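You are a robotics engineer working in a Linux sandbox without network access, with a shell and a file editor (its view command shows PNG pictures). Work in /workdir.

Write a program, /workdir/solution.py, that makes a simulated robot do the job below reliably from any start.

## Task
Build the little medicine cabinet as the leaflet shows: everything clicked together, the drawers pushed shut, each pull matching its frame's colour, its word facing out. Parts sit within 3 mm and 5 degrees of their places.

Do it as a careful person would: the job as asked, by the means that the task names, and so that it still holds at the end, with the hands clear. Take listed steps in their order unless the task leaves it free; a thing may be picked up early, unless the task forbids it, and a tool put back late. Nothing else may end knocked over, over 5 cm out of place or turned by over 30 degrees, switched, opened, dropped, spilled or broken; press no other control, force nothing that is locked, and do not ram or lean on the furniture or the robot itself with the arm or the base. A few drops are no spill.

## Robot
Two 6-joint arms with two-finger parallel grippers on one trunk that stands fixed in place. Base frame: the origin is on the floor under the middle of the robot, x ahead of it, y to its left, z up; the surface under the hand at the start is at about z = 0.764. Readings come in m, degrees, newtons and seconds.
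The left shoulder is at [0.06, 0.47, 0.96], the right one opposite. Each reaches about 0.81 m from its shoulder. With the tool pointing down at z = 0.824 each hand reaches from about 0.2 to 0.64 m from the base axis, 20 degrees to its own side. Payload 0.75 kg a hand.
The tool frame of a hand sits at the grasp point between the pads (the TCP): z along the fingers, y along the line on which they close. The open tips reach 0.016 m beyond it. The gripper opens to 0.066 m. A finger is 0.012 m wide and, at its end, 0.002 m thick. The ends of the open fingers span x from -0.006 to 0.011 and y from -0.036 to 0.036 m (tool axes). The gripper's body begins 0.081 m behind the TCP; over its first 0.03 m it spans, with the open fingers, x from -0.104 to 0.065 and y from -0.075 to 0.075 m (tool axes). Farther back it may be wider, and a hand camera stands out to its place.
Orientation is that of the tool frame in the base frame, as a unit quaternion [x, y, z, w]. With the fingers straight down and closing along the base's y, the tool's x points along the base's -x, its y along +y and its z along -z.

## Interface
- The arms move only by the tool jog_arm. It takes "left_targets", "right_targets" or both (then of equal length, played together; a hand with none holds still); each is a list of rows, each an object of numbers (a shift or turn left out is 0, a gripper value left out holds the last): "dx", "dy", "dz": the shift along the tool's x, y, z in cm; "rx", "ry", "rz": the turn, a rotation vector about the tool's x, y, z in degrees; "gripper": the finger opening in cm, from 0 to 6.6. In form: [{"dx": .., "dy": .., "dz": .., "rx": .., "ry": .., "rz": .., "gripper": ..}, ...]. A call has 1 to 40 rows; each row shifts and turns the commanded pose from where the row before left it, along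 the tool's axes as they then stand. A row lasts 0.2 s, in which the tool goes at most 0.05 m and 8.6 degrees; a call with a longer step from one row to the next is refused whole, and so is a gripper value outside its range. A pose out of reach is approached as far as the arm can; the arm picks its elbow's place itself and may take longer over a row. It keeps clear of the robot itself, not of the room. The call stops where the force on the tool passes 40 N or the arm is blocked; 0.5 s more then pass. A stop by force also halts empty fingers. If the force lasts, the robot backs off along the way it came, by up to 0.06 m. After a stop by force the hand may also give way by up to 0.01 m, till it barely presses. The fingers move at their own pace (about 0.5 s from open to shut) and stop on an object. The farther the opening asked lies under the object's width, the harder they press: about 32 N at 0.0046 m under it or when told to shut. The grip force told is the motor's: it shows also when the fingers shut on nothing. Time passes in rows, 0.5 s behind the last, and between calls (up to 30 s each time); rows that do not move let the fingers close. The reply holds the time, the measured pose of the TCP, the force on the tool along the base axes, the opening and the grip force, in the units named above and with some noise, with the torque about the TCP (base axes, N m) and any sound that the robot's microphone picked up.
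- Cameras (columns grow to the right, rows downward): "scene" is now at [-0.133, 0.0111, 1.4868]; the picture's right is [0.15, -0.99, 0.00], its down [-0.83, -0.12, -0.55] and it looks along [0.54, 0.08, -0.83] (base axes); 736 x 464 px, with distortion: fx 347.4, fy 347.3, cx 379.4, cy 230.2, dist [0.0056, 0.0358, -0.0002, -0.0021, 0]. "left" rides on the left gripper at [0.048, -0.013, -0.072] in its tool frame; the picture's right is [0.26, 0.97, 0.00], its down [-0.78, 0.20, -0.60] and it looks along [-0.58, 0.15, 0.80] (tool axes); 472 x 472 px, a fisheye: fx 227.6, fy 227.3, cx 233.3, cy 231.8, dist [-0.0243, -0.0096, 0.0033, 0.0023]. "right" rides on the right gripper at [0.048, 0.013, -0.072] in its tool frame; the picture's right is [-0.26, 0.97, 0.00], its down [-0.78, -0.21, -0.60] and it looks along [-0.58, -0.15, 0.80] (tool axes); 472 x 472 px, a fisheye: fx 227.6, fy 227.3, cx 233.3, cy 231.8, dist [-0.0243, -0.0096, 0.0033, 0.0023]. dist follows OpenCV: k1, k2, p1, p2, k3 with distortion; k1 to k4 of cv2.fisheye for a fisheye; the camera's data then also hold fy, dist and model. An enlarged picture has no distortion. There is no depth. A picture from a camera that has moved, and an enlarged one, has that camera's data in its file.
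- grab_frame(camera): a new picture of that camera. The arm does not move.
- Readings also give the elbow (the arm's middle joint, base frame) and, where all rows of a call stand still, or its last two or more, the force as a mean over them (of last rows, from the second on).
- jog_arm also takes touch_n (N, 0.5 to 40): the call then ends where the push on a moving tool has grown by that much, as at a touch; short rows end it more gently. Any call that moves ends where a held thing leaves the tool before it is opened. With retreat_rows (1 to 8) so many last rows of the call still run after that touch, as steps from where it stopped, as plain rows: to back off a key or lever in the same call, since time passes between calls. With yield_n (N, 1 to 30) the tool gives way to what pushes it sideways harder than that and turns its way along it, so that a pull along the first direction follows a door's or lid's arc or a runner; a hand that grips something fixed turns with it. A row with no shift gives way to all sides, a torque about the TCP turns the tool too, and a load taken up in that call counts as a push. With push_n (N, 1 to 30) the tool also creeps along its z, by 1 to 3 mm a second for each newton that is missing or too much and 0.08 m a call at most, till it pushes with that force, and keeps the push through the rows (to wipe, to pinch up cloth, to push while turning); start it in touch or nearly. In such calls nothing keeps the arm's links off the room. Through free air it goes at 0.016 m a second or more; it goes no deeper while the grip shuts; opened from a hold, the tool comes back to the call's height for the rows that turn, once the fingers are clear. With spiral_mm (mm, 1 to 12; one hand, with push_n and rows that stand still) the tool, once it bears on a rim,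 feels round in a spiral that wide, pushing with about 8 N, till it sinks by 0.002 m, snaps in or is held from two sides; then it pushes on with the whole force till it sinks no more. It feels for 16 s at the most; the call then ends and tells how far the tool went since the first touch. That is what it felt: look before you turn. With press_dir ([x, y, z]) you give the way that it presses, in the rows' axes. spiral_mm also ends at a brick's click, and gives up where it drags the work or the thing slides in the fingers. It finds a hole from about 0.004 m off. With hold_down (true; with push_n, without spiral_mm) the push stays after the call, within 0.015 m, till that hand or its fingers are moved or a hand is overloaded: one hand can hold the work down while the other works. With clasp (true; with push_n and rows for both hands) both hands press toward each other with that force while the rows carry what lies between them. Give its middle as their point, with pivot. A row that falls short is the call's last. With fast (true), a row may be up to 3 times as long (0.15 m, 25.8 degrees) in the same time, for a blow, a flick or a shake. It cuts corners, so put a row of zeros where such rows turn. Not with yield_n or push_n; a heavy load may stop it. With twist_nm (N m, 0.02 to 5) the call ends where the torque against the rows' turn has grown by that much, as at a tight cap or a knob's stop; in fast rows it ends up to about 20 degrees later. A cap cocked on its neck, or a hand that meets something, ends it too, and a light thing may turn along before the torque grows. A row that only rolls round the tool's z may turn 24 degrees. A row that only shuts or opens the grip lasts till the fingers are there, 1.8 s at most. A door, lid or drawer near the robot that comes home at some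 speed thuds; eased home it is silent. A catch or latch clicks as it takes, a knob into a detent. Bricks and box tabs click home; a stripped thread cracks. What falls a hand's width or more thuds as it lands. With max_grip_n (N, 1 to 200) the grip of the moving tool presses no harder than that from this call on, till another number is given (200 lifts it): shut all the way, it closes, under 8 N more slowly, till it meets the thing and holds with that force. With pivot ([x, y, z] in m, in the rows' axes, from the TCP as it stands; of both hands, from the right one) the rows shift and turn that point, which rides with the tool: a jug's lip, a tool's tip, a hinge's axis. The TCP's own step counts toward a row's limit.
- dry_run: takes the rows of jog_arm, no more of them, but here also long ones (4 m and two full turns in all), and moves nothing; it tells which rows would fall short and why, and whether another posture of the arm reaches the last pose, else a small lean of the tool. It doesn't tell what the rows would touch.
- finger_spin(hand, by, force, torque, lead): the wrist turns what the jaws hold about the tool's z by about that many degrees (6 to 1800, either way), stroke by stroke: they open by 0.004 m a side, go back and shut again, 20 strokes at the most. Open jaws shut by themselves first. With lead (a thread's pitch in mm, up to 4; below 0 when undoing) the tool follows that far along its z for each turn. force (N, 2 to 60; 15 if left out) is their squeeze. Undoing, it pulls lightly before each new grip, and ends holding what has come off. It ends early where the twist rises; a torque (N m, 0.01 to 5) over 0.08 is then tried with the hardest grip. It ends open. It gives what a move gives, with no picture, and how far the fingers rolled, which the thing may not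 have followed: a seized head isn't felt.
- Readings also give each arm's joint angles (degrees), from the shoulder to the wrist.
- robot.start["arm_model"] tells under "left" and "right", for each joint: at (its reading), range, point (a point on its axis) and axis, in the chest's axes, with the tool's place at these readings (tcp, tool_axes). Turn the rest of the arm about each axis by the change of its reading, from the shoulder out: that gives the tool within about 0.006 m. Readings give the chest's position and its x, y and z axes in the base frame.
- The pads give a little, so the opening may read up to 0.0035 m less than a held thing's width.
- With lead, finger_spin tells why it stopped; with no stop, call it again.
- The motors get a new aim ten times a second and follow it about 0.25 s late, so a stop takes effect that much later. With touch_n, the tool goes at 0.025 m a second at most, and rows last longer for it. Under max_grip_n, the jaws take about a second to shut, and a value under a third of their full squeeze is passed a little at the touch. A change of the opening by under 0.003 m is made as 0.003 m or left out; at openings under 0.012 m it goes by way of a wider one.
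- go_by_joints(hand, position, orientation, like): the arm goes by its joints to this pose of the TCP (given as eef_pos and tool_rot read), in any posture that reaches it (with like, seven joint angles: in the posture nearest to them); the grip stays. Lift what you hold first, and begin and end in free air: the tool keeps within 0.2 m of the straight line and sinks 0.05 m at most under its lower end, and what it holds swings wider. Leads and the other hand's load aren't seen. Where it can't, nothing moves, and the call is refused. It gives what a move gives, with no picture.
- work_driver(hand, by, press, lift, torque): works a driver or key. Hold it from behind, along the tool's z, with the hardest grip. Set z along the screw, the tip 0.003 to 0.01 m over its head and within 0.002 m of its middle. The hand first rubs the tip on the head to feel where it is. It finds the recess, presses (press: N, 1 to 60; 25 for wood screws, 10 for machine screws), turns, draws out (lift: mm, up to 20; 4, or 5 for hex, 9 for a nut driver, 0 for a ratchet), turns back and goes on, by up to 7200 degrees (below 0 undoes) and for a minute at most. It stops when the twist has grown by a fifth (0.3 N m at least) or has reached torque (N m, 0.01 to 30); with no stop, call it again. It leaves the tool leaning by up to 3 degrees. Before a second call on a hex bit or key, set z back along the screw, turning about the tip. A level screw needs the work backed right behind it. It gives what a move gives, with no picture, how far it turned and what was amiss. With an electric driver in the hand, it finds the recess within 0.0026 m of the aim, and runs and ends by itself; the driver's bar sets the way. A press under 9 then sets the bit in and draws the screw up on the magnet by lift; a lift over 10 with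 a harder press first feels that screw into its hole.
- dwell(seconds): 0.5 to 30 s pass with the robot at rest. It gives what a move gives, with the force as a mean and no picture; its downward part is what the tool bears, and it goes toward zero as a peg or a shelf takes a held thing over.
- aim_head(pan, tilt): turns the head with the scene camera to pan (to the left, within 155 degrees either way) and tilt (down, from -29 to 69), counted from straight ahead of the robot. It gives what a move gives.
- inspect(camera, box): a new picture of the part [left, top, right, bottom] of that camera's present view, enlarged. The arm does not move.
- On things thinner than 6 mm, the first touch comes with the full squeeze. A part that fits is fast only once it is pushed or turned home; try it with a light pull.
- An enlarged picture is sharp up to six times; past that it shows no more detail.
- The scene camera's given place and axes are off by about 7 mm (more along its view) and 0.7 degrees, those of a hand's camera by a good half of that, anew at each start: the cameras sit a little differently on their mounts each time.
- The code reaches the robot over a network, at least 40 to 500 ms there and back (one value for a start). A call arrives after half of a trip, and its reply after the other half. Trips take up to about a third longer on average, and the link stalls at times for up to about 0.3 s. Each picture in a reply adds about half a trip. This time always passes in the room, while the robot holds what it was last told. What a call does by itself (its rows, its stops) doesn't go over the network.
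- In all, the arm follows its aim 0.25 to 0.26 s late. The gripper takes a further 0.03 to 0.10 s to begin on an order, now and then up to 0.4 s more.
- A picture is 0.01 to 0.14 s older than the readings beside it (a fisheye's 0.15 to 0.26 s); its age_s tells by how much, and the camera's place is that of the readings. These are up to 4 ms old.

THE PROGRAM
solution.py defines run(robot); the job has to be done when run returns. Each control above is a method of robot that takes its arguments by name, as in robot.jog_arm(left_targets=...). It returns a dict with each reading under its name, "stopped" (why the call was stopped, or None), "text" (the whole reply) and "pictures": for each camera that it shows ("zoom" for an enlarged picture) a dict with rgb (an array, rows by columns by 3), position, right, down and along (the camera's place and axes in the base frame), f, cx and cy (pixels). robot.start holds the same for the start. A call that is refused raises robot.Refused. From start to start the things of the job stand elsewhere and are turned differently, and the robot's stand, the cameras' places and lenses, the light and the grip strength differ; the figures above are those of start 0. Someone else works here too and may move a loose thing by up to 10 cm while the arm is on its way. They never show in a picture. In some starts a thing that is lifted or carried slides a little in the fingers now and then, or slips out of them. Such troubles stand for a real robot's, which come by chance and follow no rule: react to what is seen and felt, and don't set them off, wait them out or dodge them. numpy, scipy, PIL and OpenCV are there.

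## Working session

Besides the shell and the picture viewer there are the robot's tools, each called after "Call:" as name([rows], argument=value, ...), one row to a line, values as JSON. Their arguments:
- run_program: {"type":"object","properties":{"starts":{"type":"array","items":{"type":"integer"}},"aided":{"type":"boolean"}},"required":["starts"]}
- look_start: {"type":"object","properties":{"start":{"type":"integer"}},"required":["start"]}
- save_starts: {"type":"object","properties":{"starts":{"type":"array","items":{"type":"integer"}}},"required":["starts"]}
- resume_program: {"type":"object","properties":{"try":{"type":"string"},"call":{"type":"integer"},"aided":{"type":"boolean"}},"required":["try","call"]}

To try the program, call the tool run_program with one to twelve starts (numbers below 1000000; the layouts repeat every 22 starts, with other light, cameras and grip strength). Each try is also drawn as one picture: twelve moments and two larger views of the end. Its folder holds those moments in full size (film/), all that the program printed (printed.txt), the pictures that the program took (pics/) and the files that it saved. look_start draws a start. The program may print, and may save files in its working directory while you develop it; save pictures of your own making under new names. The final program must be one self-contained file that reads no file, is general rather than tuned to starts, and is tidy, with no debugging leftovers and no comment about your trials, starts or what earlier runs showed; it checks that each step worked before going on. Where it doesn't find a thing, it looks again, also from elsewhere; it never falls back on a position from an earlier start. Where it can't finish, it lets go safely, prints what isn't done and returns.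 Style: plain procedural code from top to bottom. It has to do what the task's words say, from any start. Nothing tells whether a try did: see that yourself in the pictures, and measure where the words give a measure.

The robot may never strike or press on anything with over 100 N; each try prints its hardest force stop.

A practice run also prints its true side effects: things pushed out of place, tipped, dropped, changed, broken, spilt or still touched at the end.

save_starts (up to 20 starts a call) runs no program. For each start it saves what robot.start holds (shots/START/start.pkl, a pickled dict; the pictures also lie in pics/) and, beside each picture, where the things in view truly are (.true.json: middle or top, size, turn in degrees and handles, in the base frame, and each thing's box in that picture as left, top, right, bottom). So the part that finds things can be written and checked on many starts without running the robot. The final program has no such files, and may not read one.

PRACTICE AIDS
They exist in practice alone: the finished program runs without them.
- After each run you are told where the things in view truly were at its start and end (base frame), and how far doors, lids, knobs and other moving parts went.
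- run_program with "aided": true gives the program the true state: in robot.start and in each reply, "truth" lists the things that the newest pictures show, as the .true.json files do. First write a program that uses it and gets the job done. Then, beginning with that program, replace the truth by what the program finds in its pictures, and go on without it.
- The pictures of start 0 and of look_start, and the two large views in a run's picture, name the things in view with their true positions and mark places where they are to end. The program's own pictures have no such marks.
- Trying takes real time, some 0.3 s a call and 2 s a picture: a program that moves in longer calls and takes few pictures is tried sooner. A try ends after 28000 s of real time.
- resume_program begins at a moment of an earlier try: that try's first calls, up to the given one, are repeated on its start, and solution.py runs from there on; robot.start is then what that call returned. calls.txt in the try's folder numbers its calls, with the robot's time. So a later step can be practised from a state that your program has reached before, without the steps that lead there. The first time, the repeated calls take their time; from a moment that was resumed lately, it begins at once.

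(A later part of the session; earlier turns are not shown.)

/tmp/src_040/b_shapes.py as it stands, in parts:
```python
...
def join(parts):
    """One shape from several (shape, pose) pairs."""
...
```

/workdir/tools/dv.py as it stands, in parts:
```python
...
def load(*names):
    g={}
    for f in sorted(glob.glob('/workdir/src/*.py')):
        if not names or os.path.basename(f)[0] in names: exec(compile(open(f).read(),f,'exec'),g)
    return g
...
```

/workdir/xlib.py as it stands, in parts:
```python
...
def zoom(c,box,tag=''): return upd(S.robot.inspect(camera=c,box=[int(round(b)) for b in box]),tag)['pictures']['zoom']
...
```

View /workdir/out/s85.png

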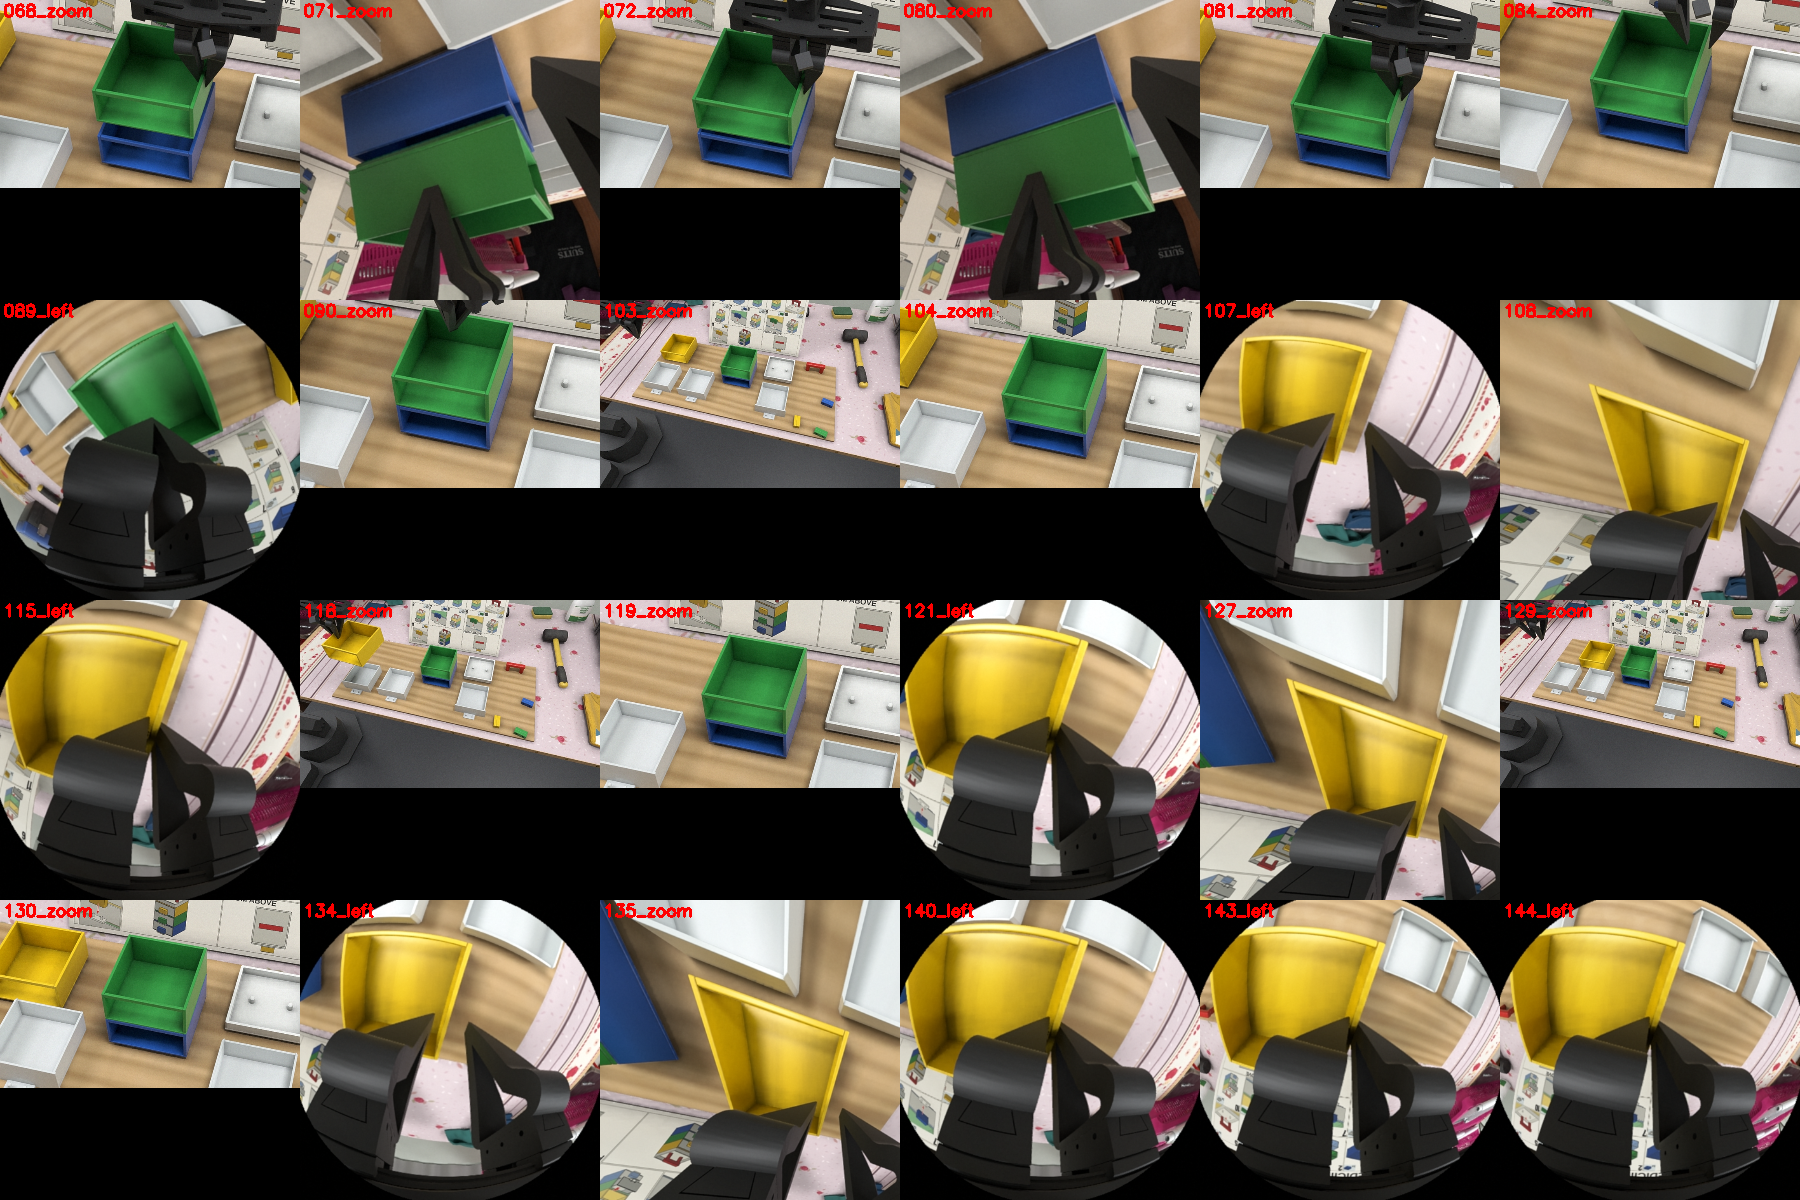

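```bash
cd /workdir && cat runs/048_start85/pics/129_zoom.json | head -c 700; echo; python3 - <<'E'
import glob,cv2,numpy as np,json,re
for s in (85,81):
    run=f'/workdir/runs/048_start{s}'
    fs=sorted(glob.glob(run+'/pics/*zoom.png'),key=lambda f:int(f.split('/')[-1].split('_')[0]))
    ims=[]
    for f in fs:
        j=json.load(open(f[:-3]+'json'));im=cv2.imread(f)
        fl=j.get('f') or j.get('fx') or j.get('camera',{}).get('f')
        if im.shape[1]>600 and fl<700:
            im=cv2.resize(im[40:340,60:660],None,fx=0.5,fy=0.5);cv2.putText(im,f.split('/')[-1][:-9],(3,16),0,0.55,(0,0,255),2);ims.append(im)
    while len(ims)%6: ims.append(0*ims[0])
    print(s,len(ims))
    cv2.imwrite(f'/workdir/out/w{s}.png',np.vstack([np.hstack(ims[k:k+6]) for k in range(0,len(ims),6)]))
E
```

```text
{"position": [-0.1272, 0.0198, 1.4958], "right": [0.2404, -0.9707, 0.0], "down": [-0.7438, -0.1842, -0.6425], "along": [0.6237, 0.1544, -0.7663], "f": 559.7, "cx": 377.7, "cy": 183.7, "age_s": 0.022}
85 24
81 24
```

View /workdir/out/w85.png

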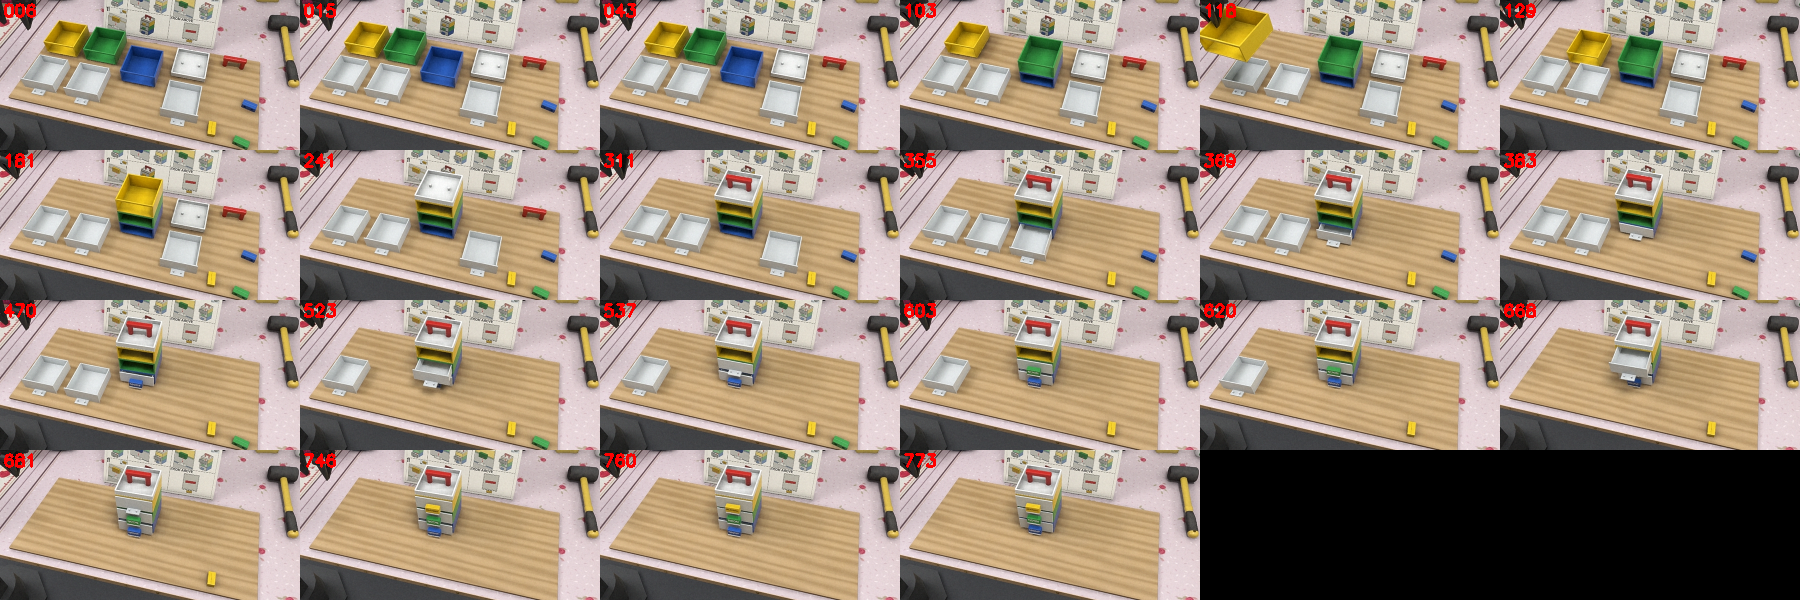

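```bash
cd /workdir && python3 - <<'E'
import glob,json
run='/workdir/runs/048_start85'
calls=[l.split() for l in open(run+'/calls.txt') if l[0].isdigit()]
pics=[c for c in calls if c[3] in('inspect','grab_frame')]
fs=sorted(glob.glob(run+'/pics/*.png'),key=lambda f:int(f.split('/')[-1].split('_')[0]))
fs=fs[len(fs)-len(pics):]
num={int(f.split('/')[-1].split('_')[0]):int(c[0]) for f,c in zip(fs,pics)}
for w in (181,241,311,355,369,383,470,523,537,603,620,666,681,746,760,773):
    n=num[w];print(w,n,' '.join('%s%.1f'%(calls[k][3][0],float(calls[k][1])-float(calls[k-1][1])) for k in range(n-13,n)))
E
```

```text
181 153 g0.1 i0.5 j3.5 j2.2 j1.2 j1.2 j1.2 j1.2 j1.1 j3.0 j2.6 j4.3 i0.1
241 208 j1.2 j1.2 j1.2 j1.2 j1.2 j1.2 j1.1 j1.2 j1.6 j2.8 j2.1 j4.2 i0.1
311 273 j1.2 j1.2 j1.1 j1.2 j1.2 j1.2 j1.2 j1.4 j1.0 j3.0 j4.0 j5.7 i0.1
355 314 i0.7 i0.2 g0.1 j4.0 i0.1 i0.6 i0.1 g0.1 j2.5 j3.0 j8.6 j6.1 i0.1
369 327 i0.2 i0.6 j7.5 j1.0 g0.1 i0.6 j3.0 j4.6 j2.6 j3.8 j2.0 j5.2 i0.1
383 340 i0.2 i0.7 j6.3 j0.8 g0.0 i0.5 j3.2 j2.8 j2.8 j3.8 j2.0 j5.0 i0.1
470 423 j1.4 j1.2 j1.2 j1.1 j1.4 j1.2 j1.2 j1.4 j1.0 j3.1 j7.6 j6.5 i0.1
523 474 i0.5 i0.1 g0.1 j3.8 i0.1 i0.5 i0.1 g0.1 j2.9 j3.0 j4.4 j6.1 i0.0
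537 487 i0.2 i0.6 j7.8 j1.0 g0.1 i0.7 j3.2 j3.8 j2.8 j3.8 j1.9 j6.9 i0.1
603 551 j1.2 j1.2 j1.2 j1.2 j1.1 j1.2 j1.2 j1.6 j1.0 j3.0 j4.2 j6.1 i0.1
620 567 j1.0 g0.0 i0.3 j2.2 j2.2 j1.6 j1.6 j1.0 j2.1 j1.0 j3.0 j3.4 i0.1Traceback (most recent call last):
  File "<stdin>", line 9, in <module>
KeyError: 666
```

View /workdir/out/w81.png

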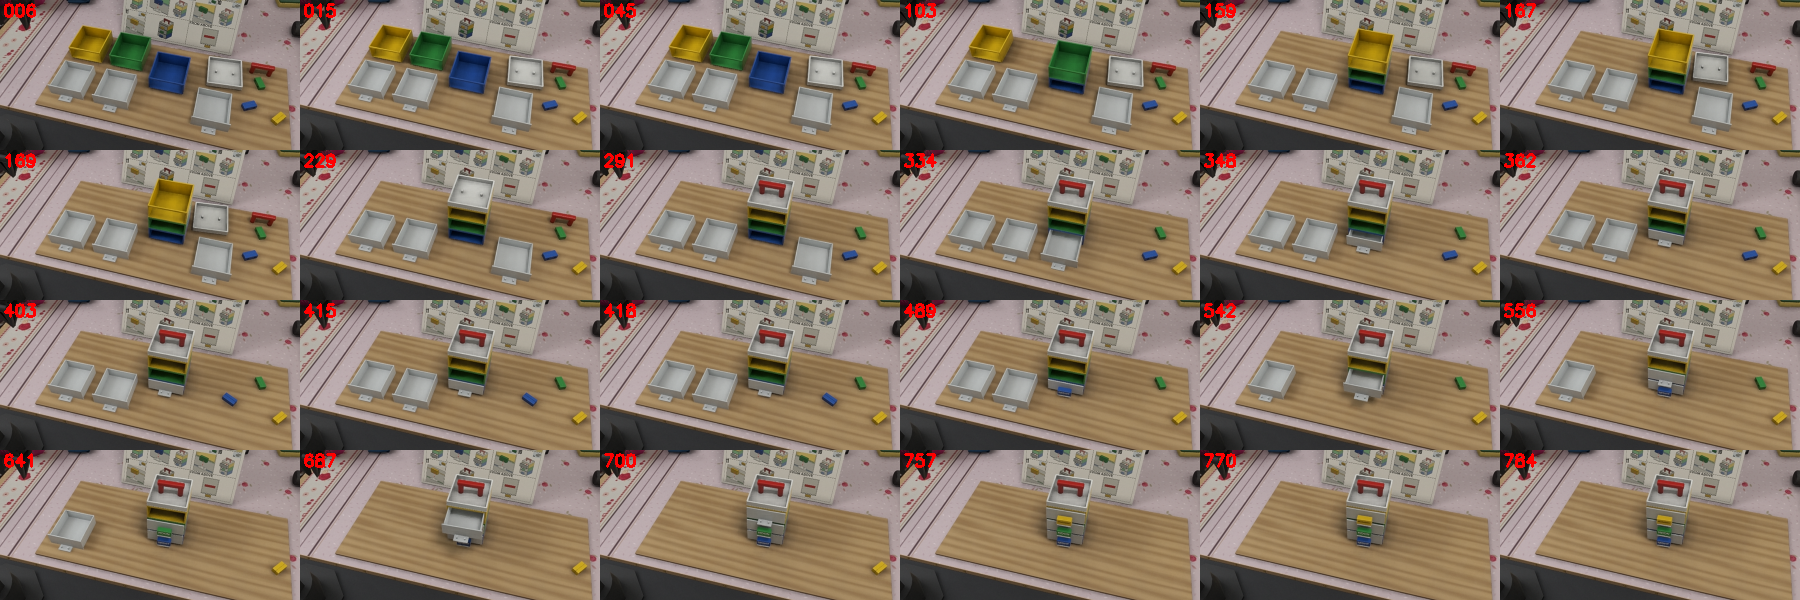

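```bash
cd /workdir && python3 - <<'E'
import glob,cv2,numpy as np
run='/workdir/runs/048_start85'
fs=[f for f in sorted(glob.glob(run+'/pics/*.png'),key=lambda f:int(f.split('/')[-1].split('_')[0])) if 603<=int(f.split('/')[-1].split('_')[0])<=640][:12]
ims=[]
for f in fs:
    im=cv2.imread(f);h,w=im.shape[:2];k=300/max(h,w);im=cv2.resize(im,None,fx=k,fy=k);b=np.zeros((300,300,3),np.uint8);b[:im.shape[0],:im.shape[1]]=im[:300,:300]
    cv2.putText(b,f.split('/')[-1][:-4],(3,16),0,0.55,(0,0,255),2);ims.append(b)
while len(ims)%6: ims.append(0*ims[0])
cv2.imwrite('/workdir/out/s85.png',np.vstack([np.hstack(ims[k:k+6]) for k in range(0,len(ims),6)]))
E
cmp solution.py out/final_v1.py && echo "final in place"
```

```text
final in place
```

View /workdir/out/s85.png

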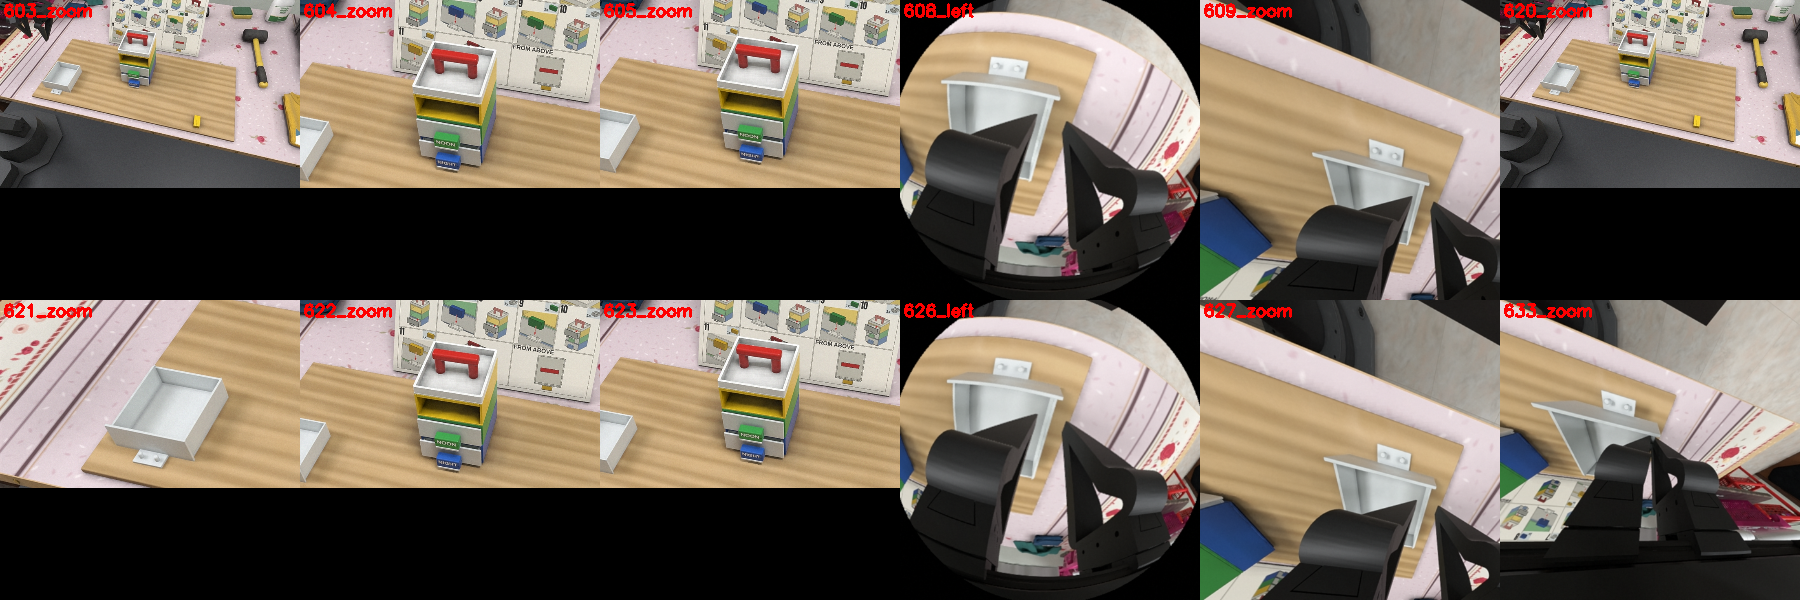

